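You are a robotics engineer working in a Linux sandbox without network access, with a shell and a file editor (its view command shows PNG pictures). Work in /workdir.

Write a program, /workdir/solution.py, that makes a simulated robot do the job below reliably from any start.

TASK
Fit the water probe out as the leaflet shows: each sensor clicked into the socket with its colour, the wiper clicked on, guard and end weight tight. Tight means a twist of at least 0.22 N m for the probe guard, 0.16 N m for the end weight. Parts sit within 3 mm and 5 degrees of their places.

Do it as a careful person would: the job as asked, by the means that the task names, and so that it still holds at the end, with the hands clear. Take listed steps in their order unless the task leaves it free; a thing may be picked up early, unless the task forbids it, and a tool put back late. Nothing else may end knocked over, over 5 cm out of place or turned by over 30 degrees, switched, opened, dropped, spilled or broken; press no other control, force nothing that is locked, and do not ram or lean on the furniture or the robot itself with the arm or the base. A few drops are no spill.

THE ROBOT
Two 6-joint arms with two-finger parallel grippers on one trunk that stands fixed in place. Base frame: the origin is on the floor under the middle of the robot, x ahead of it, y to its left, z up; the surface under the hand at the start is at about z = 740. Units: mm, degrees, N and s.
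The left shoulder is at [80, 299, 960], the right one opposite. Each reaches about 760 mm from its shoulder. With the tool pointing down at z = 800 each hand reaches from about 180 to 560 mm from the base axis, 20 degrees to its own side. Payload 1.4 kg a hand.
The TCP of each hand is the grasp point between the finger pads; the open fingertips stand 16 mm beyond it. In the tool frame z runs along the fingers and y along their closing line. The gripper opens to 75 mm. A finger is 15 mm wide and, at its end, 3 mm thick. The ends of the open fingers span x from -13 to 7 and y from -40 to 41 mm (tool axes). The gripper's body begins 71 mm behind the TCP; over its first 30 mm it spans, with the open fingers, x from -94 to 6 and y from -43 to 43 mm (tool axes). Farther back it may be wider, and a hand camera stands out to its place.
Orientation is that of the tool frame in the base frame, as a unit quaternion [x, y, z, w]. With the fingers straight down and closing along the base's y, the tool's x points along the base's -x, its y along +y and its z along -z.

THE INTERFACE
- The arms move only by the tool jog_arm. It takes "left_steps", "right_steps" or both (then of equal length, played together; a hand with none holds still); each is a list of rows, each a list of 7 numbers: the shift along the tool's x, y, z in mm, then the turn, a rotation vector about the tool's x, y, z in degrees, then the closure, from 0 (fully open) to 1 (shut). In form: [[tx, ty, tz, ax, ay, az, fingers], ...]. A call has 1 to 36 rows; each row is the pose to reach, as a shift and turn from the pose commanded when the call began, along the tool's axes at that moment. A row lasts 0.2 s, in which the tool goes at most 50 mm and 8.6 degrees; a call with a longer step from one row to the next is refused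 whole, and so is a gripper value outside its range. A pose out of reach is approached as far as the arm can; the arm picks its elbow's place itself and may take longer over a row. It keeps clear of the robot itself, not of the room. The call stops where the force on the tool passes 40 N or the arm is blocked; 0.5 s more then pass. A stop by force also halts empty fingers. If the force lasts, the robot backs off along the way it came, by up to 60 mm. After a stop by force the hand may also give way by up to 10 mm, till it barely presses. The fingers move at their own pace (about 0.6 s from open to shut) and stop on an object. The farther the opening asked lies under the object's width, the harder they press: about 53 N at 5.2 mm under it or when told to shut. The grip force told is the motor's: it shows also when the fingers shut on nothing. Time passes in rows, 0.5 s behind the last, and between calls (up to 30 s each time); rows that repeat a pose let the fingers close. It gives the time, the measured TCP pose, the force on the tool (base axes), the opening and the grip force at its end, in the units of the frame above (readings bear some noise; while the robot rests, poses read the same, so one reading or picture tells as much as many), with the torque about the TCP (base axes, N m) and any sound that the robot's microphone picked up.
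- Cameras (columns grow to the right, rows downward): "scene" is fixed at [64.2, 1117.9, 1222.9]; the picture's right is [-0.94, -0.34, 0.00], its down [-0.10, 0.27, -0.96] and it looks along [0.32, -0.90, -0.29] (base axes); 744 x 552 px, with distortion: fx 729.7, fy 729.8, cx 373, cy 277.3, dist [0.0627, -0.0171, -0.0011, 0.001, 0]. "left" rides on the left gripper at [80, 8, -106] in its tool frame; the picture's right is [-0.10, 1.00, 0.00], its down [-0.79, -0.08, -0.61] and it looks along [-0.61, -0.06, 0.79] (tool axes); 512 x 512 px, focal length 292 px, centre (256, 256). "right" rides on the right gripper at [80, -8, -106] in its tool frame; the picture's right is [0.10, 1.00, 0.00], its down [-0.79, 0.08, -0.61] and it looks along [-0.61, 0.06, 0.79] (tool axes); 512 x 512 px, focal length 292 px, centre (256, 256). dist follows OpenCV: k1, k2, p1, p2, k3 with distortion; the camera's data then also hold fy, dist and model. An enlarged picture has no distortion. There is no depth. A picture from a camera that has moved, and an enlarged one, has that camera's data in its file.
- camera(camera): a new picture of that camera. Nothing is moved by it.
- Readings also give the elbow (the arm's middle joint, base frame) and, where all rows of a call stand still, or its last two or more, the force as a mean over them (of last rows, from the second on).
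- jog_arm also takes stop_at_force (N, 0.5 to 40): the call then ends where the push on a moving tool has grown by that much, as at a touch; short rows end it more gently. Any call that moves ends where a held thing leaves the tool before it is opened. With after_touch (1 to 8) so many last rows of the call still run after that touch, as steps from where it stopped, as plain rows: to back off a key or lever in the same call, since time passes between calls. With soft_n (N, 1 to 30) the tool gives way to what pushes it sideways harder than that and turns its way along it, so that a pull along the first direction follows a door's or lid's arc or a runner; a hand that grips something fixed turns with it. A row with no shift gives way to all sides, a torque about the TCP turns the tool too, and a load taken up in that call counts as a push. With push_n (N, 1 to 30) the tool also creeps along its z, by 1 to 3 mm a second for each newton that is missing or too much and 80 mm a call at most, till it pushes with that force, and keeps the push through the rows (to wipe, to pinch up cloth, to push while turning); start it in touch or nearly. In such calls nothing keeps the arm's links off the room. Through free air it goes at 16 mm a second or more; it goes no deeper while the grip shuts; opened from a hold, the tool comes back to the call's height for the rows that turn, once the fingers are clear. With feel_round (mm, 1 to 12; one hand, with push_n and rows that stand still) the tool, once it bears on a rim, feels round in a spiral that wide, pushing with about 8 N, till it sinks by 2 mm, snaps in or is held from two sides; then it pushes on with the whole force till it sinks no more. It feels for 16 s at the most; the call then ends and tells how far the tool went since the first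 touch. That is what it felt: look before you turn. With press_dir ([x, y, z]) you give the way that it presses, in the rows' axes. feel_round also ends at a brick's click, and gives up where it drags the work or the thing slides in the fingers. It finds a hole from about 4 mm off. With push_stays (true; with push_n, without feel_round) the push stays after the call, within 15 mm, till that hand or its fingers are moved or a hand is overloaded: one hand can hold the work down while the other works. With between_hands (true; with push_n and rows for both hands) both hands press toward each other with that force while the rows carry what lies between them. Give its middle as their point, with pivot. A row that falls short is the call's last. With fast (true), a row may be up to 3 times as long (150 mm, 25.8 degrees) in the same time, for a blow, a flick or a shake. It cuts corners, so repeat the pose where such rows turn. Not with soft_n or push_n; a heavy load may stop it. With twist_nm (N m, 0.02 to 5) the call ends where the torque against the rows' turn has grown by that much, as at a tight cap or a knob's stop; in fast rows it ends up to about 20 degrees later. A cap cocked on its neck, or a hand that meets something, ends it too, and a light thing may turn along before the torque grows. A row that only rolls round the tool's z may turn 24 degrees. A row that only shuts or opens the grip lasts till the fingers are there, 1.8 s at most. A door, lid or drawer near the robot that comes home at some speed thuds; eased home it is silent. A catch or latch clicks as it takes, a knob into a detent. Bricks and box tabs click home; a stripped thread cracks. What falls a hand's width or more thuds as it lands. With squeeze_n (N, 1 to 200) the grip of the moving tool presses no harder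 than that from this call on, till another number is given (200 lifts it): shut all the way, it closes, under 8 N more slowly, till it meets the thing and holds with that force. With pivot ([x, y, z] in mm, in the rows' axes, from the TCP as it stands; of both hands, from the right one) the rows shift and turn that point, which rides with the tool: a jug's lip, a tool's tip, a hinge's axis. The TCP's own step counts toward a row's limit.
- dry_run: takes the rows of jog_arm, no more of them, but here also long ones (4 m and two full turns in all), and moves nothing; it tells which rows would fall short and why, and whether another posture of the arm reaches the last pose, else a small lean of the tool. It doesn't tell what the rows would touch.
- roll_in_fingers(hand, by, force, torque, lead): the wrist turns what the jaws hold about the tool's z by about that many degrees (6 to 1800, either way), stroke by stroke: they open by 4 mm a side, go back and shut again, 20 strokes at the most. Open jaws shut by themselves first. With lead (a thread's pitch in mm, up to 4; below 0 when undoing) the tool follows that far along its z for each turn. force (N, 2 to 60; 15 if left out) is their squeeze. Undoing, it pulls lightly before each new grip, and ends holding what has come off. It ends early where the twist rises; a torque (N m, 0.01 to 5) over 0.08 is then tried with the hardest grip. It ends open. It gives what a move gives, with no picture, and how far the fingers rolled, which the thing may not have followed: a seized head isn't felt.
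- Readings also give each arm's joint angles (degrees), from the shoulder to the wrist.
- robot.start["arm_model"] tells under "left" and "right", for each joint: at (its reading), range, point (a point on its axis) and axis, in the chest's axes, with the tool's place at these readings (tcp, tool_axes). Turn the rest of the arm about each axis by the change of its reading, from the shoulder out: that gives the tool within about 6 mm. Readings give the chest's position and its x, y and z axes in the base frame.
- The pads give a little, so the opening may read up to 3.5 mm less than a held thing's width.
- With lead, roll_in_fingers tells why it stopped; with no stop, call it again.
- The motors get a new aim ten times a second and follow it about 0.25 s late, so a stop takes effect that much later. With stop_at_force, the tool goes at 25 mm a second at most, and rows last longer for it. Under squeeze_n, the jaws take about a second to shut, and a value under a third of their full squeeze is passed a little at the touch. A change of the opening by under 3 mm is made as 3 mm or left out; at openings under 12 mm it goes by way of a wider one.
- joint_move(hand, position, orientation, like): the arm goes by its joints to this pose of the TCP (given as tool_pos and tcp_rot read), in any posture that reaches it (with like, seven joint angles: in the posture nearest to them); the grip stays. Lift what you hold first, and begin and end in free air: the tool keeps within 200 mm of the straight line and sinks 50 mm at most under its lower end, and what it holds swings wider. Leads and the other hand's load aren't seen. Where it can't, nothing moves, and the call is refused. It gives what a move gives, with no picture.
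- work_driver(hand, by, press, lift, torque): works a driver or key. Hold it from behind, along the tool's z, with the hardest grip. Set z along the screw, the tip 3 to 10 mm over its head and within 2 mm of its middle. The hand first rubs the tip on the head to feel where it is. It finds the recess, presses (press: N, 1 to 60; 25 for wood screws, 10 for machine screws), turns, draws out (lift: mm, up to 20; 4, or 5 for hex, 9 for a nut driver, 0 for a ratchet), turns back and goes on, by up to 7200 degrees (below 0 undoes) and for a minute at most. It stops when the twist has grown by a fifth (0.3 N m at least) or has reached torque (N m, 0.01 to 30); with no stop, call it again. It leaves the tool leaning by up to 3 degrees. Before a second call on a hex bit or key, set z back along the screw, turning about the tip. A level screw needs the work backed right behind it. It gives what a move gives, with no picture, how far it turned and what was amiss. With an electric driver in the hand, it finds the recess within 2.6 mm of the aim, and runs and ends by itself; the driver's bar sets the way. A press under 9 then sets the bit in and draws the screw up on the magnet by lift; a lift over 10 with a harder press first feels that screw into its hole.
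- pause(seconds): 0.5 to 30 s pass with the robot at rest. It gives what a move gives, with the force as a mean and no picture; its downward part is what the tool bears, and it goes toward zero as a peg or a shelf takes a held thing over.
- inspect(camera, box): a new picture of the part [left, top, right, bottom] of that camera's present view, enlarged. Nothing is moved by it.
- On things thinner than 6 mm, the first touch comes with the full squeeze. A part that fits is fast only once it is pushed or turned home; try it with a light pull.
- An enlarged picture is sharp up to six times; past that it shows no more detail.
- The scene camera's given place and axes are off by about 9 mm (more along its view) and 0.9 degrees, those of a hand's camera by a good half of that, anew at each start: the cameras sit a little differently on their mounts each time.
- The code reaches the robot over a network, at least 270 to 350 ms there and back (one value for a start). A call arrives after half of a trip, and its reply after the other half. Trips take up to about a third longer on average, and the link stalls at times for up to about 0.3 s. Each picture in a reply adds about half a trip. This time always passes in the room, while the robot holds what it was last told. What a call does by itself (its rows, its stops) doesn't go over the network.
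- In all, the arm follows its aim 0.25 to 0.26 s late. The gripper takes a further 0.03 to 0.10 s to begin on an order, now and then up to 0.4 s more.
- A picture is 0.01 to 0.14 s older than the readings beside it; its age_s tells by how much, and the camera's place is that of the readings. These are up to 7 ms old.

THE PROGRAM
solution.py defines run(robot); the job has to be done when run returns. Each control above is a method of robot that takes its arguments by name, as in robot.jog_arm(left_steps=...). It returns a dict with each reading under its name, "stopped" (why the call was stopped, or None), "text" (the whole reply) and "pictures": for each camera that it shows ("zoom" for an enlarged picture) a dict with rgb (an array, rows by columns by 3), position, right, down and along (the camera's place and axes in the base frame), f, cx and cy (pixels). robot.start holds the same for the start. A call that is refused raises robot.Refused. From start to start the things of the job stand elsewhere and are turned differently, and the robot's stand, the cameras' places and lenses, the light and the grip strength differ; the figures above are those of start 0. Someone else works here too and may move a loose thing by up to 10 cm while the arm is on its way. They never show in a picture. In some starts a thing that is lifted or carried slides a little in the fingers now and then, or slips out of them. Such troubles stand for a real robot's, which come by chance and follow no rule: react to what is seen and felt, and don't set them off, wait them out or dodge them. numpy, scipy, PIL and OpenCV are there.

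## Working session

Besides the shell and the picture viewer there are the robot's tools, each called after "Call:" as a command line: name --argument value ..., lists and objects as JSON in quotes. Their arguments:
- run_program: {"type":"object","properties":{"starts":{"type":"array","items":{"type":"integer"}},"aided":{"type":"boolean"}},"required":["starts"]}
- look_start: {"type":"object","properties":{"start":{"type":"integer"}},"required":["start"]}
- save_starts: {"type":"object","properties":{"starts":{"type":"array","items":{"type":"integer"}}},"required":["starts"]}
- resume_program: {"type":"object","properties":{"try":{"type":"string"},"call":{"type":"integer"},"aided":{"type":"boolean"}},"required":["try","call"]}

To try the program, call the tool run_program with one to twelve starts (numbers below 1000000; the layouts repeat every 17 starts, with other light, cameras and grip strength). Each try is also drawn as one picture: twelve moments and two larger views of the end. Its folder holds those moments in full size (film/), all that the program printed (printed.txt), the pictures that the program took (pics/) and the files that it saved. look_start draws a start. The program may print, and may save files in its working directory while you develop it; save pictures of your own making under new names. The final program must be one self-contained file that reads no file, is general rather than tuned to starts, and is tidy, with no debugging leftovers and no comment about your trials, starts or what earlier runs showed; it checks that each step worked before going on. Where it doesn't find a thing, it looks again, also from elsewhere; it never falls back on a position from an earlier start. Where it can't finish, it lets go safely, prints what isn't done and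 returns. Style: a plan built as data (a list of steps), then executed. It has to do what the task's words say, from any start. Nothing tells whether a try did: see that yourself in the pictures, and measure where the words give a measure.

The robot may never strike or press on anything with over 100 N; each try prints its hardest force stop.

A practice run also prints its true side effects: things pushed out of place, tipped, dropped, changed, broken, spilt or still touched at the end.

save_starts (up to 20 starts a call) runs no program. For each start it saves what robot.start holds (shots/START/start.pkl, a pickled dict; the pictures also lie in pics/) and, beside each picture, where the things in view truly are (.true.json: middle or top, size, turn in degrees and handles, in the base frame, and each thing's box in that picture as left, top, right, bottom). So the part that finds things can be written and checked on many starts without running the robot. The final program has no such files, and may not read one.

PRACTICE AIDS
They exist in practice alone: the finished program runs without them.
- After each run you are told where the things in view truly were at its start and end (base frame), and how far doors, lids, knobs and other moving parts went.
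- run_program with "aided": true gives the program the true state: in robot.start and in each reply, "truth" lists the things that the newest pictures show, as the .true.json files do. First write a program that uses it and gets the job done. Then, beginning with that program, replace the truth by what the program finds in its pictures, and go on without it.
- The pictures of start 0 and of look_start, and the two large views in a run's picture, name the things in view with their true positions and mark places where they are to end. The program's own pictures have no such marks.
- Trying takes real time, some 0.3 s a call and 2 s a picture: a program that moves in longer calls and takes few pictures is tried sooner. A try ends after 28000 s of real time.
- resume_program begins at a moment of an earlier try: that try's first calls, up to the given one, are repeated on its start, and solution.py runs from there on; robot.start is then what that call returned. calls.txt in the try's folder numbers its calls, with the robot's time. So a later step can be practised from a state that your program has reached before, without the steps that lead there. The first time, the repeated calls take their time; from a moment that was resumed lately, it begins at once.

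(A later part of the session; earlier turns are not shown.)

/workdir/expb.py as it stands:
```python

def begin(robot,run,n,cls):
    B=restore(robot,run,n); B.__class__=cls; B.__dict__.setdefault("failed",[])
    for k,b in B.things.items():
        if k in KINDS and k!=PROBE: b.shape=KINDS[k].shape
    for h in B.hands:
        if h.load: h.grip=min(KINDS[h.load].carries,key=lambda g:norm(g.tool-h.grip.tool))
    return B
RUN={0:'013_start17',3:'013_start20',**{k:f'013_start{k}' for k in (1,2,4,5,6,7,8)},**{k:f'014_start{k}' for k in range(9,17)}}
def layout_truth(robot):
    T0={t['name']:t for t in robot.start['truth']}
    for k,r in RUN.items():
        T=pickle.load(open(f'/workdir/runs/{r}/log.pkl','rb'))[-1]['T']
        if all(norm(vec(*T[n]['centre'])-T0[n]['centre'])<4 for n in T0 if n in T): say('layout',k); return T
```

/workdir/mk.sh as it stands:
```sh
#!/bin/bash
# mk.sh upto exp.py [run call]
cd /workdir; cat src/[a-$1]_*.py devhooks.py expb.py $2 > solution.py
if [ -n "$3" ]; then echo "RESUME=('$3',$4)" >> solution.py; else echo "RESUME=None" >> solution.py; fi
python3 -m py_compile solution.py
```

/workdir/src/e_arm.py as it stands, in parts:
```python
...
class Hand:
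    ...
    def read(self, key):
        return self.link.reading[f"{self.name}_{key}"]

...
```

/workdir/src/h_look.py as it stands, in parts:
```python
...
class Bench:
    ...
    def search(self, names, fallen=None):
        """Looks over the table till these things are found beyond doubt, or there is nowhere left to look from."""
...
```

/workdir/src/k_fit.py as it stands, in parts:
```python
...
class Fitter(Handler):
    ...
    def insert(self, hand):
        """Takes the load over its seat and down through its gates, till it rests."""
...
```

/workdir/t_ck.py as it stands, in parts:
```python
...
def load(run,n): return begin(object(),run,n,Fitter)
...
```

View /workdir/runs/063_start57/film.png

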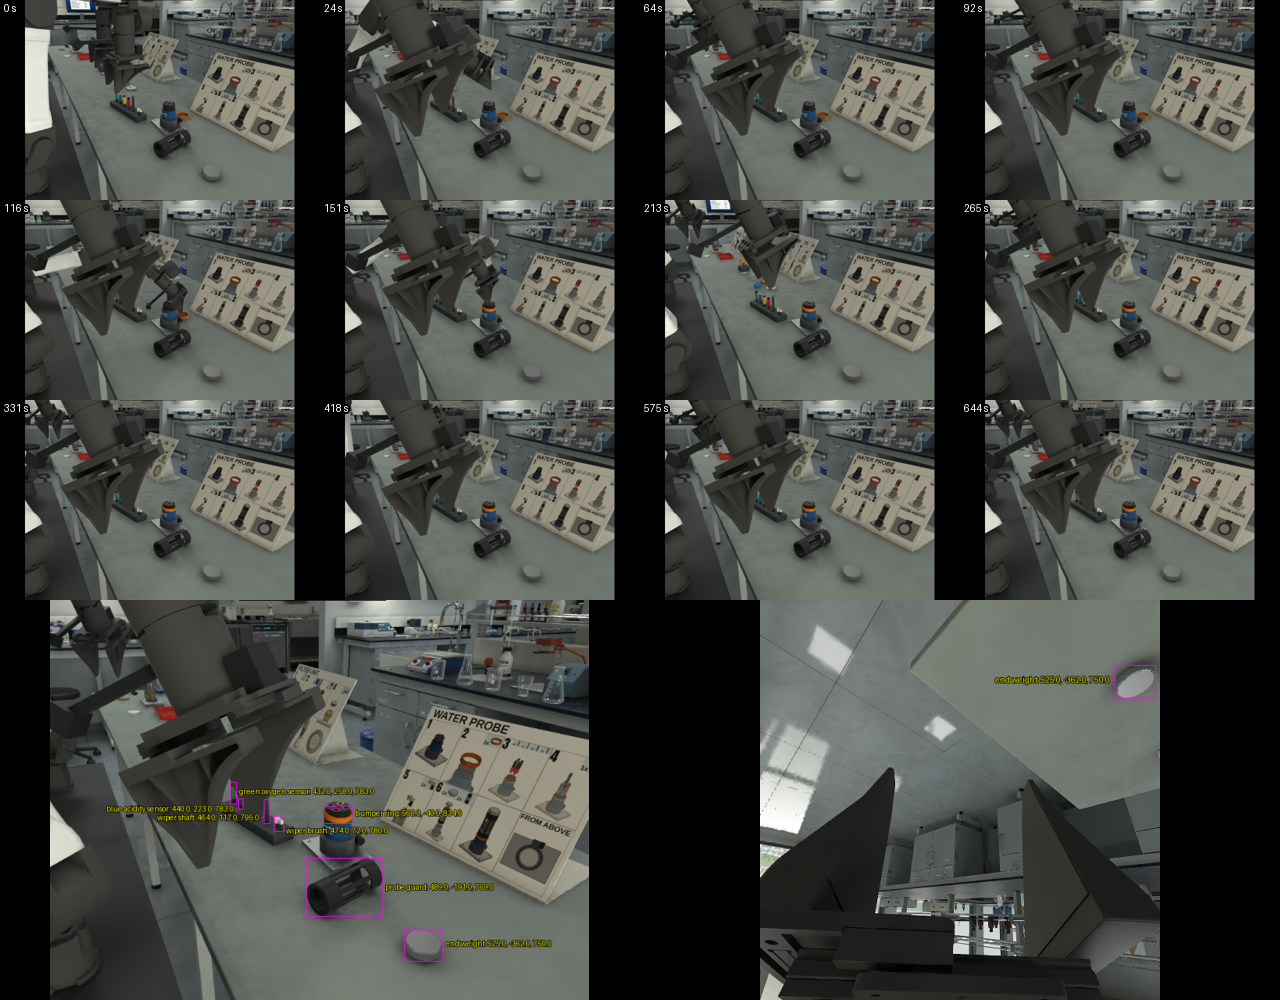

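```bash
cd /workdir && ls runs/063_start57 && ls runs/063_start57/pics | wc -l && sed -n '40,100p' runs/063_start57/calls.txt | cut -c1-110
```

```text
calls.txt
film
film.png
pics
printed.txt
solution.py
496
40 73.2 s inspect
41 74.0 s inspect
42 80.8 s inspect
43 81.4 s inspect
44 83.9 s jog_arm
45 84.2 s inspect
46 84.6 s inspect
47 85.9 s inspect
48 86.6 s inspect
49 91.8 s inspect
50 94.6 s jog_arm
51 98.0 s jog_arm
52 98.3 s inspect
53 98.8 s inspect
54 100.1 s inspect
55 104.3 s jog_arm
56 109.8 s jog_arm
57 110.1 s inspect
58 111.8 s jog_arm
59 112.1 s inspect
60 113.9 s jog_arm
61 116.4 s jog_arm
62 117.6 s jog_arm
63 119.2 s jog_arm
64 119.5 s inspect
65 122.1 s jog_arm
66 122.4 s inspect
67 124.5 s jog_arm
68 124.8 s inspect
69 126.5 s jog_arm
70 126.8 s inspect
71 128.4 s jog_arm
72 129.6 s jog_arm
73 130.6 s jog_arm
74 130.8 s inspect
75 135.0 s jog_arm
76 136.2 s jog_arm
77 137.2 s jog_arm
78 137.5 s inspect
79 139.3 s jog_arm
80 140.7 s jog_arm
81 141.0 s inspect
82 142.8 s jog_arm
83 143.1 s inspect
84 144.4 s jog_arm
85 145.8 s jog_arm
86 147.3 s jog_arm
87 148.5 s jog_arm
88 149.7 s jog_arm
89 150.9 s jog_arm
90 151.9 s jog_arm
91 153.2 s jog_arm
92 153.5 s inspect
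93 155.4 s jog_arm
94 155.7 s inspect
95 160.2 s jog_arm
96 160.5 s inspect
97 160.9 s inspect
98 163.4 s inspect
99 164.4 s inspect
100 165.1 s inspect
```

```bash
cd /workdir && cat mont.py | head -20; ls runs/063_start57/pics | sed -n '60,110p' | tr '\n' ' '; echo; sed -n '70,110p' runs/063_start66/calls.txt | tr '\n' ';'
```

```text
import sys
from PIL import Image, ImageDraw
def mont(files,out,cols=3,sz=None):
    ims=[Image.open(f).convert('RGB') for f in files]
    if sz: ims=[i.resize((int(i.width*sz/max(i.size)),int(i.height*sz/max(i.size))),Image.LANCZOS) for i in ims]
    w=max(i.width for i in ims);h=max(i.height for i in ims)
    rows=(len(ims)+cols-1)//cols
    M=Image.new('RGB',(w*cols,h*rows))
    for k,i in enumerate(ims):
        M.paste(i,((k%cols)*w,(k//cols)*h))
        pass
    M.save(out)
if __name__=='__main__':
    out=sys.argv[1];cols=int(sys.argv[2]);sz=int(sys.argv[3])
    mont(sys.argv[4:],out,cols,sz or None)
053_zoom.png 055_zoom.json 055_zoom.png 057_zoom.json 057_zoom.png 058_zoom.json 058_zoom.png 059_zoom.json 059_zoom.png 061_zoom.json 061_zoom.png 062_zoom.json 062_zoom.png 067_zoom.json 067_zoom.png 068_zoom.json 068_zoom.png 069_zoom.json 069_zoom.png 074_zoom.json 074_zoom.png 076_zoom.json 076_zoom.png 082_zoom.json 082_zoom.png 084_zoom.json 084_zoom.png 087_zoom.json 087_zoom.png 089_zoom.json 089_zoom.png 093_zoom.json 093_zoom.png 098_zoom.json 098_zoom.png 101_zoom.json 101_zoom.png 104_zoom.json 104_zoom.png 114_zoom.json 114_zoom.png 116_zoom.json 116_zoom.png 119_zoom.json 119_zoom.png 120_zoom.json 120_zoom.png 121_zoom.json 121_zoom.png 122_zoom.json 122_zoom.png 
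70 144.8 s inspect;71 145.3 s inspect;72 150.5 s inspect;73 154.6 s jog_arm;74 154.9 s inspect;75 156.8 s jog_arm;76 157.2 s inspect;77 159.0 s jog_arm;78 160.9 s jog_arm;79 163.5 s jog_arm;80 164.8 s jog_arm;81 166.5 s jog_arm;82 166.8 s inspect;83 170.3 s jog_arm;84 170.6 s inspect;85 172.9 s jog_arm;86 173.2 s inspect;87 174.9 s jog_arm;88 175.3 s inspect;89 177.1 s jog_arm;90 177.4 s inspect;91 179.3 s jog_arm;92 180.5 s jog_arm;93 181.6 s jog_arm;94 181.9 s inspect;95 184.2 s jog_arm;96 185.6 s jog_arm;97 186.0 s inspect;98 191.9 s jog_arm;99 196.7 s jog_arm;100 197.0 s inspect;101 198.4 s jog_arm;102 199.7 s jog_arm;103 201.2 s jog_arm;104 202.2 s jog_arm;105 203.4 s jog_arm;106 203.8 s inspect;107 205.7 s jog_arm;108 206.1 s inspect;109 210.4 s jog_arm;110 210.8 s inspect;
```

```bash
cd /workdir && ls runs/063_start66/pics | grep png | sed -n '45,62p' | tr '\n' ' '; a=runs/063_start57/pics; python3 mont.py tmp/m.png 3 400 $a/098_zoom.png $a/101_zoom.png $a/104_zoom.png $a/114_zoom.png $a/116_zoom.png $a/119_zoom.png
```

```text
078_zoom.png 079_zoom.png 081_zoom.png 083_zoom.png 084_zoom.png 085_zoom.png 086_zoom.png 088_zoom.png 090_zoom.png 091_zoom.png 092_zoom.png 095_zoom.png 097_zoom.png 104_zoom.png 107_zoom.png 109_zoom.png 111_zoom.png 113_zoom.png 
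```

View /workdir/tmp/m.png

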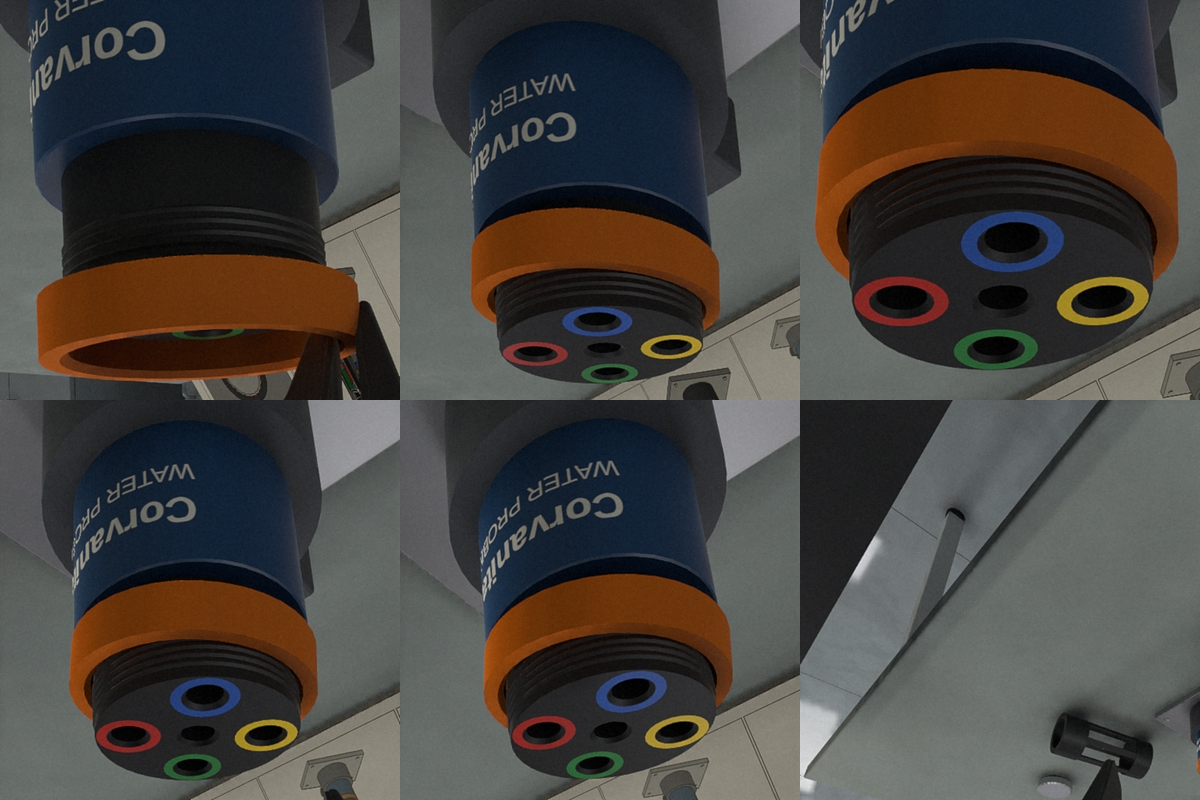

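```bash
cd /workdir && ls runs/063_start66/pics | grep png | sed -n '62,80p' | tr '\n' ' '; a=runs/063_start66/pics; f=($(ls $a/*.png | sed -n '64,69p')); python3 mont.py tmp/m.png 3 400 ${f[@]}
```

```text
113_zoom.png 118_zoom.png 121_zoom.png 125_zoom.png 132_zoom.png 134_zoom.png 136_zoom.png 137_zoom.png 138_zoom.png 140_zoom.png 141_zoom.png 142_zoom.png 143_zoom.png 144_zoom.png 145_zoom.png 146_zoom.png 148_zoom.png 149_zoom.png 150_zoom.png 
```

View /workdir/tmp/m.png

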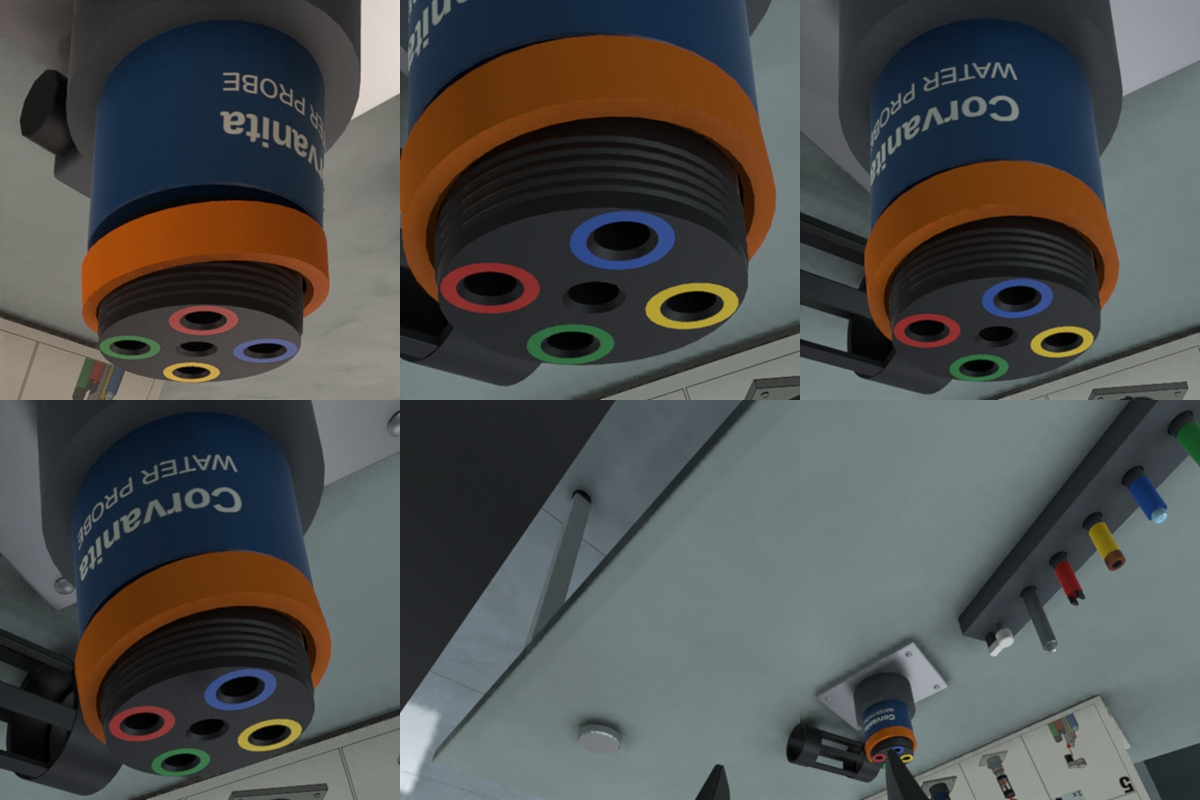

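View /workdir/runs/063_start65/film.png

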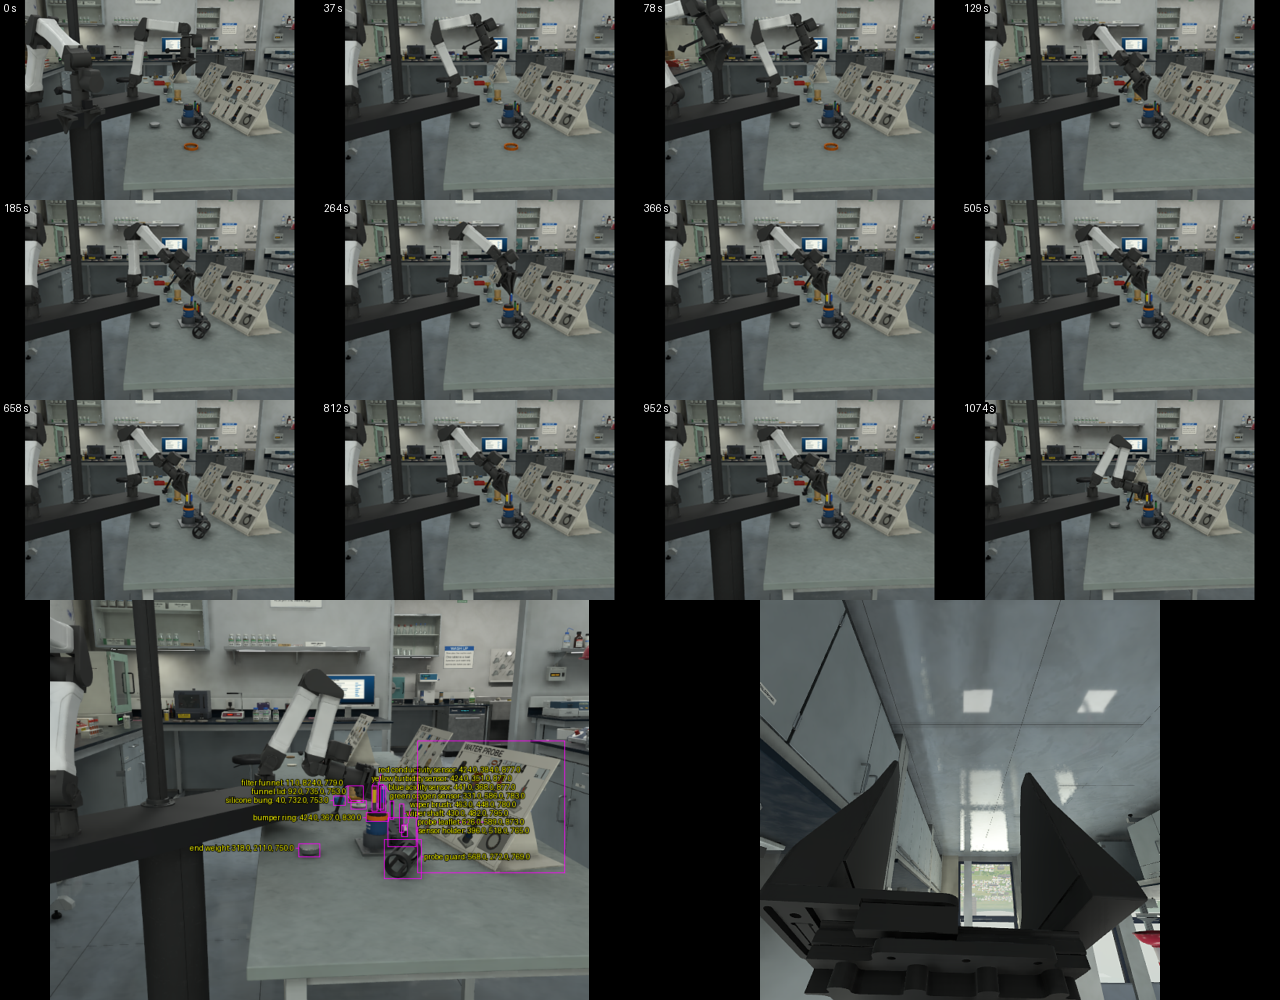

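```bash
cd /workdir && cat sy.sh && ./mk.sh l exp0.py
```

```text
#!/bin/bash
# sy.sh run [pattern]: non-motion lines
grep -v '^\[[0-9]*\]   [lr] t' /workdir/runs/$1/say.txt | grep -E "${2:-.}" | cut -c1-${3:-170}
```

Call:
run_program --starts '[57,65,66]' --aided true

```text
start 57: the program ran to its end; ended at 1090 s after 684 calls; force stops 0; side effects: none; picture: runs/064_start57/film.png
truly, at the start (base frame, mm): bumper ring middle [664.0, 9.0, 745.0], turned 36.0 degrees; green oxygen sensor middle [432.0, 258.0, 783.0], turned -77.0 degrees; blue acidity sensor middle [440.0, 223.0, 783.0], turned -77.0 degrees; yellow turbidity sensor middle [448.0, 188.0, 783.0], turned -77.0 degrees; red conductivity sensor middle [456.0, 153.0, 783.0], turned -77.0 degrees; wiper shaft middle [464.0, 117.0, 795.0], turned -77.0 degrees; wiper brush middle [474.0, 72.0, 780.0], turned -77.0 degrees; probe guard middle [489.0, -191.0, 769.0], turned -167.0 degrees; end weight middle [525.0, -362.0, 750.0], turned -115.0 degrees; sensor holder middle [453.0, 166.0, 765.0], turned -77.0 degrees
truly, at the end (base frame, mm): bumper ring middle [560.0, -41.0, 830.0], turned 11.0 degrees; green oxygen sensor middle [572.0, -52.0, 877.0], turned -108.0 degrees; blue acidity sensor middle [548.0, -29.0, 877.0], turned -117.0 degrees; yellow turbidity sensor middle [572.0, -29.0, 877.0], turned -133.0 degrees; red conductivity sensor middle [548.0, -52.0, 877.0], turned -77.0 degrees; wiper shaft middle [560.0, -40.0, 889.0], turned -131.0 degrees; wiper brush middle [560.0, -47.0, 931.0], turned -91.0 degrees; probe guard middle [560.0, -40.0, 902.0], turned -143.0 degrees; end weight middle [560.0, -40.0, 971.0], turned -73.0 degrees
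Trying again: the bumper ring is stuck on the neck.
Trying again: the bumper ring is stuck on the neck.
Trying again: the bumper ring is stuck on the neck.
Trying again: the bumper ring is stuck on the neck.
The probe is fitted out.

start 65: the program ran to its end; ended at 1237 s after 930 calls; force stops 36, the hardest at 58 N; side effects: none; picture: runs/064_start65/film.png
truly, at the start (base frame, mm): bumper ring middle [624.0, 99.0, 745.0], turned -109.0 degrees; green oxygen sensor middle [327.0, 582.0, 783.0], turned -45.0 degrees; blue acidity sensor middle [353.0, 556.0, 783.0], turned -45.0 degrees; yellow turbidity sensor middle [378.0, 531.0, 783.0], turned -45.0 degrees; red conductivity sensor middle [404.0, 505.0, 783.0], turned -45.0 degrees; wiper shaft middle [429.0, 480.0, 795.0], turned -45.0 degrees; wiper brush middle [462.0, 447.0, 780.0], turned -45.0 degrees; probe guard middle [568.0, 272.0, 769.0], turned 107.0 degrees; end weight middle [318.0, 211.0, 750.0], turned 52.0 degrees; sensor holder middle [394.0, 515.0, 765.0], turned -45.0 degrees; probe leaflet middle [626.0, 589.0, 873.0], turned -34.0 degrees; funnel lid middle [92.0, 735.0, 753.0], turned -45.0 degrees
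truly, at the end (base frame, mm): bumper ring middle [425.0, 367.0, 830.0], turned -75.0 degrees; green oxygen sensor middle [408.0, 368.0, 877.0], turned -77.0 degrees; blue acidity sensor middle [441.0, 368.0, 877.0], turned -73.0 degrees; yellow turbidity sensor middle [424.0, 351.0, 877.0], turned -55.0 degrees; red conductivity sensor middle [424.0, 384.0, 877.0], turned -98.0 degrees; wiper shaft middle [429.0, 480.0, 795.0], turned -45.0 degrees; wiper brush middle [462.0, 447.0, 780.0], turned -45.0 degrees; probe guard middle [568.0, 272.0, 769.0], turned 107.0 degrees; end weight middle [318.0, 211.0, 750.0], turned 52.0 degrees; sensor holder middle [394.0, 515.0, 765.0], turned -45.0 degrees; funnel lid middle [92.0, 735.0, 753.0], turned -45.0 degrees
Trying again: the green sensor has not clicked in.
Trying again: the green sensor has not clicked in.
Trying again: the green sensor has not clicked in.
Trying again: the green sensor has not clicked in.
Trying again: the green sensor has not clicked in.
Stopped: the green sensor has not clicked in.
Not done: green sensor, wiper shaft, wiper brush, probe guard, end weight.

start 66: the program ran to its end; ended at 1051 s after 616 calls; force stops 0; side effects: none; picture: runs/064_start66/film.png
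truly, at the start (base frame, mm): bumper ring middle [580.0, -181.0, 745.0], turned -71.0 degrees; green oxygen sensor middle [436.0, 372.0, 783.0], turned -59.0 degrees; blue acidity sensor middle [455.0, 341.0, 783.0], turned -59.0 degrees; yellow turbidity sensor middle [474.0, 310.0, 783.0], turned -59.0 degrees; red conductivity sensor middle [493.0, 279.0, 783.0], turned -59.0 degrees; wiper shaft middle [511.0, 249.0, 795.0], turned -59.0 degrees; wiper brush middle [536.0, 209.0, 780.0], turned -59.0 degrees; probe guard middle [611.0, -53.0, 769.0], turned 21.0 degrees; end weight middle [371.0, -285.0, 750.0], turned -47.0 degrees; silicone bung middle [520.0, 615.0, 753.0], turned -90.0 degrees; sensor holder middle [485.0, 291.0, 765.0], turned -59.0 degrees; funnel lid middle [585.0, 555.0, 753.0], turned -90.0 degrees
truly, at the end (base frame, mm): bumper ring middle [560.0, 60.0, 830.0], turned -45.0 degrees; green oxygen sensor middle [572.0, 48.0, 877.0], turned -93.0 degrees; blue acidity sensor middle [548.0, 71.0, 877.0], turned -109.0 degrees; yellow turbidity sensor middle [572.0, 71.0, 877.0], turned -134.0 degrees; red conductivity sensor middle [548.0, 48.0, 877.0], turned -71.0 degrees; wiper shaft middle [560.0, 60.0, 889.0], turned -47.0 degrees; wiper brush middle [560.0, 53.0, 931.0], turned -90.0 degrees; probe guard middle [560.0, 60.0, 902.0], turned -108.0 degrees; end weight middle [560.0, 60.0, 971.0], turned -9.0 degrees
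The probe is fitted out.
```

```bash
cd /workdir && ./sy.sh 064_start65 'STEP|choice|TROUBLE|rel |lowered|press|pull|gauge|gripped' 150 | awk '/STEP blue/{f=1} f' | head -120
```

```text
[83] STEP blue sensor 30 133.7
[83] choice blue sensor left 0 32 False
[91] gripped 11.1 [-0.28 -0.39  0.12]
[96] rel [ 0.1  0.8 32.8  0.  -0.3] ('T', 442, 368, 871, -74, 1)
[98] rel [-0.8  1.2 15.   0.2 -0. ] ('T', 440, 369, 854, -74, 1)
[100] rel [ 0.1  0.1 16.  -0.2  0.1] ('T', 440, 367, 855, -74, 1)
[104] lowered 12 0 1.9 [-0.5 -0.2  1.6] ('T', 441, 368, 841, -74, 1)
[105] rel [ 0.5  0.7  2.2 -0.2 -0.2] ('T', 441, 368, 841, -74, 1)
[109] press 4 [-0.59 -0.   -1.19] true [-0.07  0.03 -0.67] [3.7 0.4 4.5] False
[111] press 8 [-0.78  0.3  -2.21] true [ 0.15 -0.11 -0.67] [-3.7 -0.3  9.7] False
[113] press 12 [-0.87 -0.1  -3.23] true [ 0.55 -0.09 -0.68] [-7.  -0.9 14.7] False
[115] press 16 [-1.95 -0.61 -5.44] true [ 0.42 -0.14 -0.78] [-4.2  0.  18.7] False
[117] press 20 [-3.02 -0.7  -8.99] true [ 0.66 -0.17 -0.79] [-8.4 -0.3 21.8] False
[119] press 24 [ -5.29  -1.1  -12.14] true [ 1.02 -0.1  -0.77] [-9.8 -1.  27. ] False
[121] press 28 [ -3.5    0.01 -13.51] true [ 3.42  0.14 -1.1 ] [-11.9  -2.8  34.9] False
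[124] rel [ 0.9  1.2 -0.4  1.3  1.3] ('T', 443, 368, 838, -73, 3)
[127] pull 0.38 [ 6.5  1.3 -0.5] ('T', 443, 368, 838, -73, 3)
[131] gauge blue sensor 1.0 [ 0.16  0.23 -0.69] [-0.07 -0.02  0.01] ('T', 441, 368, 838, -73, 0)
[131] STEP red sensor 35 196.2
[131] choice red sensor left 0 26 False
[139] gripped 10.7 [-0.43 -0.83 -0.32]
[144] rel [-1.7  1.7 32.  -0.2 -1. ] ('T', 425, 385, 869, -99, 1)
[146] rel [ 0.  -0.8 16.5 -0.4  0.1] ('T', 425, 383, 854, -99, 2)
[150] lowered 12 0 10.2 [-2.4  2.7  9.2] ('T', 426, 384, 848, -99, 3)
[151] rel [-0.6  0.2 10.8  0.4  0.6] ('T', 426, 384, 848, -99, 3)
[155] lowered 12 2 0.7 [0.7 3.5 4.5] ('T', 425, 384, 838, -99, 2)
[156] rel [-0.8  0.   0.8  0.1 -0.3] ('T', 425, 384, 838, -99, 2)
[160] press 4 [-0.59  0.09 -0.28] true [-0.32  0.22 -0.07] [-1.8  3.1 10.6] False
[162] press 8 [-0.79  0.6  -1.19] true [-0.3   0.26 -0.06] [-3.4  2.  16. ] False
[164] press 12 [-1.07  0.59 -2.68] true [-0.19  0.17 -0.07] [-7.2  1.6 20.8] False
[166] press 16 [-1.45  0.9  -4.9 ] true [ 0.08  0.25 -0.03] [-4.9  1.2 21. ] False
[168] press 20 [-1.92  0.19 -6.52] true [ 0.2   0.17 -0.04] [-8.   1.7 24.1] False
[170] press 24 [-3.5  -0.91 -9.23] true [ 1.34 -0.21 -0.01] [-7.3  2.1 30.1] False
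[172] press 28 [ -4.11  -0.69 -10.24] true [ 1.19  0.05 -0.08] [-10.7   1.   32.8] False
[175] rel [-1.1 -0.1  0.9  1.1  0.6] ('T', 426, 384, 838, -99, 3)
[178] pull -0.01 [-2.9  1.4 -0.5] ('T', 426, 384, 838, -99, 3)
[182] gauge red sensor 1.0 [-0.35  0.05 -0.29] [ 0.11 -0.17 -0.05] ('T', 424, 384, 838, -98, 0)
[182] STEP yellow sensor 41 261.4
[182] choice yellow sensor left 0 29 False
[189] gripped 10.7 [-1.01 -0.18  0.25]
[194] rel [-1.6 -2.7 31.   0.2 -0.2] ('T', 421, 350, 870, -54, 1)
[196] rel [-0.6  2.6 17.7  0.  -0.7] ('T', 426, 353, 856, -54, 1)
[198] rel [-0.  -0.2 15.7 -0.3 -0.1] ('T', 424, 351, 854, -55, 1)
[202] lowered 12 0 0.8 [-0.1  0.9  0.7] ('T', 425, 351, 839, -55, 1)
[203] rel [-0.7 -1.6  1.3  0.5  1.6] ('T', 425, 351, 839, -55, 1)
[207] press 4 [-0.18 -0.31 -0.63] true [ 0.09 -0.35 -0.04] [-5.   1.8  3.6] False
[209] press 8 [-0.89  0.6  -1.53] true [-0.14 -0.37 -0.1 ] [ 0.  -0.4  9.2] False
[211] press 12 [-0.78  0.7  -2.36] true [ 0.12 -0.44 -0.02] [-6.8 -1.3 15.1] False
[213] press 16 [-1.75  0.71 -5.9 ] true [ 0.07 -0.31  0.74] [-4.6 -0.9 17.1] False
[215] press 20 [-3.04  0.81 -7.83] true [-0.42 -0.42  0.79] [-7.5 -3.  23.5] False
[217] press 24 [ -4.71   0.81 -11.2 ] true [ 0.56 -0.11  0.79] [-11.2  -5.   29. ] False
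[220] rel [-0.1  0.4  0.1  0.8  0.9] ('T', 426, 351, 838, -55, 3)
[223] pull -0.17 [-2.4  0.8 -1.7] ('T', 426, 352, 838, -55, 3)
[227] gauge yellow sensor 0.97 [-0.17 -0.02 -0.35] [ 0.23 -0.15 -0.04] ('T', 424, 351, 838, -55, 0)
[227] STEP green sensor 46 318.5
[227] choice green sensor left 3 22 False
[235] gripped 11.1 [-0.35 -0.02  0.5 ]
[240] rel [-1.   0.3 29.5  1.   0.3] ('T', 408, 368, 867, -89, 1)
[242] rel [-0.7  0.7 16.5  0.6  0.1] ('T', 408, 368, 854, -89, 1)
[244] rel [ 0.2 -1.3 14.9  0.1  0.1] ('T', 406, 367, 853, -89, 0)
[246] rel [ 0.1  0.5 16.6  0.1  0.3] ('T', 408, 368, 855, -89, 0)
[251] lowered 12 0 1.0 [-1.2  1.2  0.5] ('T', 408, 368, 839, -89, 0)
[252] rel [ 0.6  0.4  1.  -0.3 -0.1] ('T', 408, 368, 839, -89, 0)
[256] press 4 [-0.61  0.   -1.18] true [ 0.36 -0.02  0.07] [-4.3 -1.   6.5] False
[258] press 8 [-0.82 -0.81 -2.08] true [ 0.74 -0.11  0.26] [-1.  -0.2 11.4] False
[260] press 12 [-0.92 -0.91 -2.48] true [ 1.18 -0.01  0.32] [-5.5 -0.1 12.9] False
[262] press 16 [-2.08 -0.59 -6.41] true [ 1.56 -0.02  0.41] [-5.2 -1.  15.1] False
[264] press 20 [-2.87 -1.4  -8.02] true [1.52 0.06 0.36] [-6.4  0.4 18.3] False
[266] press 24 [ -4.56  -1.58 -10.83] true [1.8  0.24 0.32] [-10.2  -3.   26.2] False
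[268] press 28 [ -2.99  -1.67 -12.3 ] true [3.79 0.53 0.14] [-12.   -1.6  28.9] False
[271] rel [ 1.   0.8 -0.2  0.7  1.3] ('T', 409, 368, 838, -88, 3)
[274] pull 2.51 [ 3.   0.3 -3.1] ('T', 409, 368, 840, -88, 3)
[278] press 4 [-0.39 -0.51 -1.09] true [ 0.34 -0.1   0.27] [-5.4  0.5 10.3] False
[280] press 8 [-0.78 -0.01 -1.79] true [ 0.53 -0.15  0.37] [-5.8 -1.3 12.7] False
[282] press 12 [-1.85 -0.81 -4.44] true [ 0.98 -0.1   0.54] [-3.1  0.2 14.8] False
[284] press 16 [-3.35  0.12 -7.13] true [ 0.68 -0.03  0.45] [-3.7 -0.8 18. ] False
[286] press 20 [-4.92 -1.59 -9.75] true [0.87 0.06 0.41] [-6.   0.1 22.7] False
[288] press 24 [ -5.03  -1.17 -10.75] true [1.13 0.4  0.36] [-9.1 -1.  29.9] False
[291] rel [ 0.7  0.5 -0.1  1.   1.3] ('T', 409, 368, 838, -88, 2)
[294] pull 3.4 [-2.1 -0.2 -2.6] ('T', 409, 368, 841, -88, 3)
[298] press 4 [-0.8   0.92 -0.8 ] true [ 0.16 -0.02  0.16] [-0.4 -0.3  8.3] False
[300] press 8 [-0.98  0.61 -1.72] true [ 0.57 -0.02  0.41] [-2.2  0.  12.1] False
[302] press 12 [-2.35  0.02 -4.95] true [0.82 0.06 0.48] [-4.9  0.1 14.1] False
[304] press 16 [-3.34 -0.38 -7.16] true [ 0.77 -0.07  0.45] [-4.   2.  18.2] False
[306] press 20 [-4.72 -0.35 -9.98] true [1.03 0.32 0.45] [-8.7 -0.4 24.4] False
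[308] press 24 [ -5.42  -0.66 -11.48] true [1.04 0.37 0.36] [-12.9  -2.   34.8] False
[311] rel [ 0.6  0.4 -0.1  1.2  1.4] ('T', 409, 368, 838, -88, 2)
[314] pull 3.1 [ 3.1  1.1 -1.6] ('T', 409, 368, 841, -88, 2)
[318] press 4 [-0.48 -0.1  -0.92] true [0.6  0.12 0.32] [-1.3 -0.4  7.7] False
[320] press 8 [-0.45 -0.61 -1.64] true [1.07 0.22 0.5 ] [-4.9 -0.7 11.2] False
[322] press 12 [-1.74 -1.4  -4.65] true [1.09 0.2  0.55] [-3.7 -0.5 16.9] False
[324] press 16 [-2.61 -1.91 -6.76] true [1.11 0.18 0.51] [-3.2  1.4 16.7] False
[326] press 20 [-4.41 -2.2  -9.08] true [1.   0.29 0.46] [-5.7 -0.1 21.6] False
[328] press 24 [ -4.69  -2.8  -11.39] true [1.56 0.47 0.41] [-12.6   0.9  31.4] False
[331] rel [ 0.8  0.6 -0.2  1.3  1.3] ('T', 409, 368, 838, -87, 2)
[334] pull 2.92 [ 2.6  0.9 -2.1] ('T', 409, 367, 841, -87, 2)
[338] press 4 [ 0.1  -0.8  -0.51] true [0.37 0.25 0.26] [0.  0.3 9. ] False
[340] press 8 [-0.29 -0.79 -1.51] true [0.7  0.19 0.4 ] [-5.4 -1.2 12.6] False
[342] press 12 [-1.78 -1.39 -4.13] true [0.75 0.16 0.45] [-2.6  0.5 15.5] False
[344] press 16 [-3.36 -1.49 -6.33] true [0.48 0.09 0.39] [-1.9  0.  15.2] False
[346] press 20 [-4.42 -1.26 -9.07] true [1.04 0.4  0.47] [-7.  -1.1 22.5] False
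[348] press 24 [ -4.41  -2.17 -11.08] true [1.43 0.54 0.38] [-16.   -0.1  32.1] False
[351] rel [ 0.5  0.4 -0.2  1.5  1.6] ('T', 409, 368, 838, -87, 3)
[354] pull 2.48 [ 4.1  0.7 -2.9] ('T', 409, 367, 840, -87, 2)
[355] TROUBLE the green sensor has not clicked in ('T', 409, 367, 838, -87, 2)
[355] STEP green sensor 59 481.5
[357] rel [ -7.8 -11.5  22.1   4.2   4.5] ('T', 397, 365, 860, -87, 6)
[359] rel [-1.7  0.4 16.8  0.2 -0.2] ('T', 406, 369, 855, -86, 0)
[361] rel [-0.   0.  16.3 -0.3 -0.1] ('T', 407, 368, 854, -87, 0)
[365] lowered 12 0 9.5 [-4.2  0.6  6.5] ('T', 409, 367, 848, -86, 1)
[366] rel [ 0.8  0.6 10.   0.9  0.8] ('T', 409, 367, 848, -86, 1)
[370] lowered 12 2 -0.2 [-0.7  0.4  2. ] ('T', 407, 367, 838, -86, 0)
[371] rel [ 0.8  0.7 -0.2 -0.4 -0.7] ('T', 407, 367, 838, -86, 0)
[375] press 4 [-0.79  0.52 -0.3 ] true [0.39 0.11 0.38] [ 0.  -0.2  5. ] False
[377] press 8 [-0.9  -0.09 -1.49] true [0.61 0.38 0.46] [-2.8 -0.1 12. ] False
[379] press 12 [-0.68 -0.5  -2.9 ] true [1.44 0.4  0.47] [-7.   0.6 13.8] False
[381] press 16 [-1.84 -1.1  -5.92] true [1.76 0.45 0.57] [-3.   1.8 15.7] False
[383] press 20 [-3.07 -0.47 -7.71] true [1.6  0.58 0.37] [-4.7 -0.7 18.9] False
[385] press 24 [ -4.14  -1.28 -10.83] true [2.53 0.45 0.42] [-7.8 -0.8 23.3] False
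[387] press 28 [ -3.07  -1.78 -11.69] true [4.   0.46 0.19] [-7.4 -0.8 26.5] False
```

```bash
cd /workdir && grep -E '^\[(26[3-9]|270|28[5-9]|290|30[7-9]|310)\]   l' runs/064_start65/say.txt | cut -c1-420; python3 - <<'EOF'
import pickle,sys
sys.path.insert(0,'.')
C=pickle.load(open('runs/064_start65/calls.pkl','rb'))
for c in C:
    if c['n'] in (269,289,122,173,218): print(c['n'],c['control'],c['reply']['text'][:900].replace('\n',' | '),'\n')
EOF
```

```text
[263]   l t365.7 [397.89 369.22 901.65] n6 err [35.77  5.39 30.02] [  1.8  -10.58  -0.72] F[-6.4, 0.4, 18.3] T[-0.03, -0.09, -0.05] gap 11.1/52.4  stops so far: 3, the hardest at 43 N
[265]   l t368.4 [396.2  369.04 898.84] n6 err [42.37  6.46 34.75] [  1.93 -12.49  -1.05] F[-10.2, -3.0, 26.2] T[0.04, -0.09, -0.01] gap 11.1/51.4  stops so far: 3, the hardest at 43 N
[267]   l t371.1 [397.77 368.94 897.37] n6 err [52.46  7.77 40.84] [  2.15 -15.06  -1.32] F[-12.0, -1.6, 28.9] T[0.06, -0.78, -0.02] gap 11.1/52.0  stops so far: 3, the hardest at 43 N
[269]   l t373.8 [403.32 370.02 905.72] n7 err [68.12 10.49 56.75] [  2.78 -19.74  -1.67] F[-13.6, -0.1, 15.5] T[0.03, -0.22, -0.08] gap 11.1/52.2  stops so far: 4, the hardest at 43 N | stopped in row 7 (left hand): the force on the tool passed its limit at 42 N (the readings are from after the stop); the commanded pose is now the measured one
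[270]   l t375.0 [403.22 370.02 908.7 ] n2 err [ 2.62  0.26 -0.7 ] [-0.36 -0.61 -0.06] F[-4.3, 0.0, 2.3] T[-0.03, -0.33, 0.0] gap 11.1/52.1  stops so far: 4, the hardest at 43 N
[285]   l t393.8 [397.93 368.51 898.92] n6 err [34.84  4.42 27.34] [ 1.73 -9.98 -0.6 ] F[-6.0, 0.1, 22.7] T[0.0, -0.07, -0.11] gap 11.1/51.7  stops so far: 4, the hardest at 43 N
[287]   l t396.6 [397.82 368.93 897.92] n6 err [42.53  6.09 33.9 ] [  1.85 -12.14  -0.93] F[-9.1, -1.0, 29.9] T[0.03, -0.35, -0.02] gap 11.1/52.4  stops so far: 4, the hardest at 43 N
[289]   l t398.8 [403.6  369.82 905.84] n6 err [56.3   8.49 49.39] [  2.4  -16.32  -1.44] F[-13.7, -1.0, 16.2] T[0.05, -0.09, -0.04] gap 11.1/52.1  stops so far: 5, the hardest at 43 N | stopped in row 4 (left hand): the force on the tool passed its limit at 42 N (the readings are from after the stop); the commanded pose is now the measured one
[290]   l t400.0 [403.33 369.8  908.72] n2 err [ 2.73  0.04 -0.69] [-0.16 -0.77  0.29] F[-1.1, 1.0, 0.6] T[-0.03, -0.31, -0.04] gap 11.1/51.7  stops so far: 5, the hardest at 43 N
[307]   l t421.7 [397.93 368.63 897.4 ] n6 err [42.7   6.24 33.76] [  1.99 -12.06  -0.96] F[-12.9, -2.0, 34.8] T[0.02, -0.27, 0.05] gap 11.1/52.0  stops so far: 5, the hardest at 43 N
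[309]   l t424.0 [403.51 369.71 905.63] n6 err [56.22  8.81 49.62] [  2.62 -16.29  -1.33] F[-13.7, -0.9, 14.3] T[0.03, -0.23, -0.05] gap 11.1/52.1  stops so far: 6, the hardest at 43 N | stopped in row 4 (left hand): the force on the tool passed its limit at 40 N (the readings are from after the stop); the commanded pose is now the measured one
[310]   l t425.2 [402.92 369.9  908.81] n2 err [ 2.32  0.14 -0.6 ] [-0.06 -0.77  0.09] F[-1.0, -1.7, -3.6] T[0.02, -0.51, 0.11] gap 11.1/52.4  stops so far: 6, the hardest at 43 N
122 jog_arm t: 186.7 | left_tool_pos: [440.2, 367.9, 904.5] | left_tcp_rot: [-0.061, 0.911, 0.048, 0.405] | left_wrist_force: [-14.0, -3.2, 18.6] | left_wrist_torque: [0.01, 0.29, 0.01] | left_finger_gap: 10.7 | left_finger_force: 52.3 | left_joint angles: [-9.5, -0.3, 0.0, 134.1, -1.9, 90.8, -2.2] | left_elbow: [78.0, 303.0, 1224.1] | right_tool_pos: [194.9, -450.0, 1073.4] | right_tcp_rot: [0.4, 0.892, -0.081, 0.193] | right_wrist_force: [0.6, 0.5, 0.7] | right_wrist_torque: [-0.02, 0.02, -0.02] | right_finger_gap: 75.1 | right_finger_force: 0.0 | right_joint angles: [-48.6, -23.2, 0.0, 101.6, 77.6, 89.3, -0.1] | right_elbow: [3.9, -237.1, 1203.0] | left joints allow a turn about the tool's z of: [120.0, -120.0] | chest position: [-0.7, -0.3, 960.0] | chest axes: [[1.0, 0.0, 0.0007], [0.0, 1.0, 0.0003], [-0.0007, -0.0003, 1.0]] | stops so far: 1, the hardest at 43 N | stopped in row 6 (left hand): the force on the tool passed its limit at 

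173 jog_arm t: 252.1 | left_tool_pos: [425.1, 383.3, 906.4] | left_tcp_rot: [0.199, 0.891, -0.087, 0.399] | left_wrist_force: [-12.9, 1.1, 17.2] | left_wrist_torque: [0.28, -0.01, -0.1] | left_finger_gap: 10.7 | left_finger_force: 51.9 | left_joint angles: [-23.8, 3.5, 0.0, 127.1, 13.0, 56.0, -37.6] | left_elbow: [92.9, 314.1, 1224.1] | right_tool_pos: [194.7, -450.2, 1073.3] | right_tcp_rot: [0.4, 0.892, -0.081, 0.193] | right_wrist_force: [0.8, -0.6, 1.1] | right_wrist_torque: [0.02, 0.04, 0.0] | right_finger_gap: 75.1 | right_finger_force: 0.1 | right_joint angles: [-48.7, -23.2, 0.0, 101.6, 77.5, 89.3, -0.2] | right_elbow: [3.9, -237.1, 1203.0] | left joints allow a turn about the tool's z of: [80.0, -160.0] | chest position: [-0.7, -0.1, 960.1] | chest axes: [[1.0, 0.0, 0.0006], [0.0, 1.0, 0.0002], [-0.0006, -0.0002, 1.0]] | stops so far: 2, the hardest at 43 N | stopped in row 5 (left hand): the force on the tool passed its limit at 4 

218 jog_arm t: 309.1 | left_tool_pos: [423.1, 350.5, 905.1] | left_tcp_rot: [-0.173, 0.901, 0.106, 0.383] | left_wrist_force: [-13.9, -3.5, 16.9] | left_wrist_torque: [-0.21, -0.14, -0.03] | left_finger_gap: 10.7 | left_finger_force: 51.3 | left_joint angles: [-1.4, -2.3, 0.0, 134.4, 3.9, 107.8, 13.0] | left_elbow: [69.0, 300.0, 1224.1] | right_tool_pos: [194.0, -450.3, 1073.1] | right_tcp_rot: [0.4, 0.892, -0.081, 0.193] | right_wrist_force: [1.4, -0.7, 0.6] | right_wrist_torque: [-0.04, 0.04, 0.0] | right_finger_gap: 75.1 | right_finger_force: 0.0 | right_joint angles: [-48.8, -23.2, 0.0, 101.6, 77.5, 89.3, -0.3] | right_elbow: [4.9, -236.8, 1203.3] | left joints allow a turn about the tool's z of: [130.0, -110.0] | chest position: [-0.5, -0.2, 960.2] | chest axes: [[1.0, 0.0, 0.0006], [0.0, 1.0, 0.0003], [-0.0006, -0.0003, 1.0]]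 | stops so far: 3, the hardest at 43 N | stopped in row 5 (left hand): the force on the tool passed its limit  

269 jog_arm t: 373.8 | left_tool_pos: [400.5, 366.6, 902.3] | left_tcp_rot: [0.014, 0.898, 0.002, 0.44] | left_wrist_force: [-13.6, -0.1, 15.5] | left_wrist_torque: [0.03, -0.22, -0.08] | left_finger_gap: 11.1 | left_finger_force: 52.2 | left_joint angles: [-15.8, -9.9, 0.0, 145.9, -7.0, 77.2, -11.4] | left_elbow: [34.9, 293.0, 1219.9] | right_tool_pos: [193.8, -450.4, 1073.0] | right_tcp_rot: [0.4, 0.892, -0.081, 0.192] | right_wrist_force: [1.1, -0.7, 1.2] | right_wrist_torque: [0.04, 0.01, 0.0] | right_finger_gap: 75.1 | right_finger_force: 0.2 | right_joint angles: [-48.9, -23.3, 0.0, 101.7, 77.5, 89.2, -0.4] | right_elbow: [4.9, -236.8, 1203.3] | left joints allow a turn about the tool's z of: [110.0, -130.0] | chest position: [-0.5, 0.1, 960.0] | chest axes: [[1.0, 0.0, 0.0007], [0.0, 1.0, 0.0002], [-0.0007, -0.0002, 1.0]] | stops so far: 4, the hardest at 43 N | stopped in row 7 (left hand): the force on the tool passed its limit at  

289 jog_arm t: 398.8 | left_tool_pos: [400.7, 366.4, 902.5] | left_tcp_rot: [0.014, 0.903, 0.003, 0.43] | left_wrist_force: [-13.7, -1.0, 16.2] | left_wrist_torque: [0.05, -0.09, -0.04] | left_finger_gap: 11.1 | left_finger_force: 52.1 | left_joint angles: [-15.5, -9.5, 0.0, 144.6, -4.8, 77.6, -11.6] | left_elbow: [36.9, 294.2, 1220.0] | right_tool_pos: [193.6, -450.6, 1072.9] | right_tcp_rot: [0.4, 0.893, -0.081, 0.192] | right_wrist_force: [0.3, -0.3, 1.5] | right_wrist_torque: [0.04, 0.0, -0.02] | right_finger_gap: 75.1 | right_finger_force: 0.1 | right_joint angles: [-48.9, -23.3, 0.0, 101.7, 77.5, 89.2, -0.5] | right_elbow: [5.0, -235.9, 1203.1] | left joints allow a turn about the tool's z of: [110.0, -130.0] | chest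 position: [-0.4, -0.1, 959.9] | chest axes: [[1.0, 0.0, 0.0006], [0.0, 1.0, 0.0002], [-0.0006, -0.0002, 1.0]] | stops so far: 5, the hardest at 43 N | stopped in row 4 (left hand): the force on the tool passed its limit a 
```

```bash
cd /workdir && cat > st_click.py <<'EOF'
import glob,re,sys,pickle
for d in sorted(sum((glob.glob(f'/workdir/runs/{p}_*') for p in sys.argv[1:]),[])):
    s=open(d+'/say.txt').read().split('\n'); out=[]; cur=None; last=None
    for l in s:
        m=re.search(r'STEP (\w+ \w+)',l)
        if m:
            if last: out.append(last)
            last=None; cur=m.group(1)
        m=re.search(r'press (\d+) .*\[([^\]]*)\] (True|False)$',l)
        if m:
            F=[float(x) for x in m.group(2).split()]
            last=f"{cur.split()[0][0] if 'sensor' in cur else cur.split()[1][:2]}:{m.group(1)}/{F[2]:.0f}{'*' if m.group(3)=='True' else ' '}"
    print(d[14:],' '.join(out))
EOF
python3 st_click.py 05 057 058 062 064 | tail -32; grep -o "heard[^|]*" runs/064_start65/say.txt | sort | uniq -c; grep -c . runs/064_start65/say.txt; grep -o "heard[^|]*" runs/064_start57/say.txt | sort | uniq -c
```

```text
057_start37 g:20/22* y:20/18* r:12/16* b:12/12* sh:24/22* br:16/14*
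057_start38 g:16/18* y:24/23* r:8/10* b:16/18* sh:16/16* br:20/21*
057_start39 g:16/18* y:20/20* r:12/17* b:20/22* sh:24/20* br:20/18*
057_start40 g:16/19* y:20/19* r:12/17* b:12/18* sh:16/15* br:20/20*
057_start41 g:16/20* y:20/21* r:16/21* b:12/13* sh:16/14* br:20/20*
057_start42 g:16/18* y:16/14* r:20/23* b:20/22* sh:16/15* br:12/14*
058_start37 g:20/23* y:16/16* r:12/17* b:12/16* sh:24/22* br:12/14*
058_start38 g:16/18* y:24/22* r:8/14* b:16/19* sh:16/17* br:20/21*
058_start43 g:20/20* y:16/16* r:16/21* b:24/21* sh:20/19* br:16/16*
058_start44 g:20/18* y:12/12* r:4/9* b:16/15* sh:20/19* br:24/19*
058_start45 g:12/15* y:16/14* r:20/22* b:16/19* sh:20/15* br:20/20*
058_start46 g:24/22* y:16/19* r:20/24* b:20/21* sh:20/18* br:16/14*
062_start47 g:12/15* y:16/17* r:12/12* b:16/18* sh:12/15* br:16/16*
062_start48 g:12/17* y:16/20* r:8/17* b:20/23* sh:20/19* br:12/15*
062_start49 g:8/8* y:24/19* r:12/17* b:32/32* sh:24/22* br:16/17*
062_start50 g:20/20* y:12/13* r:16/20* b:12/13* sh:16/16* br:20/20*
062_start51 g:16/17* y:24/23* r:16/21* b:28/27* sh:16/14* br:16/16*
062_start52 g:16/15* y:20/17* r:16/18* b:24/23* sh:20/20* br:16/15*
062_start53 g:16/20* y:20/18* r:16/20* b:20/22* sh:24/21* br:20/20*
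062_start54 g:20/22* y:24/22* r:16/18* b:16/18* sh:16/14* br:20/19 
062_start55 g:16/16* y:20/17* r:12/20* b:4/3* sh:24/20* br:20/22*
062_start56 g:20/22* y:20/20* r:12/16* b:12/12* sh:24/23* br:20/20*
064_start57 g:16/18* y:20/21* r:12/15* b:16/17* sh:24/19* br:16/18*
064_start65 b:28/35  r:28/33  y:24/29  g:24/32  g:24/27  g:20/23  g:20/30  g:20/27 
064_start66 g:16/16* y:20/18* r:16/21* b:12/13* sh:16/14* br:16/17*
1367
      6 heard: snap
```

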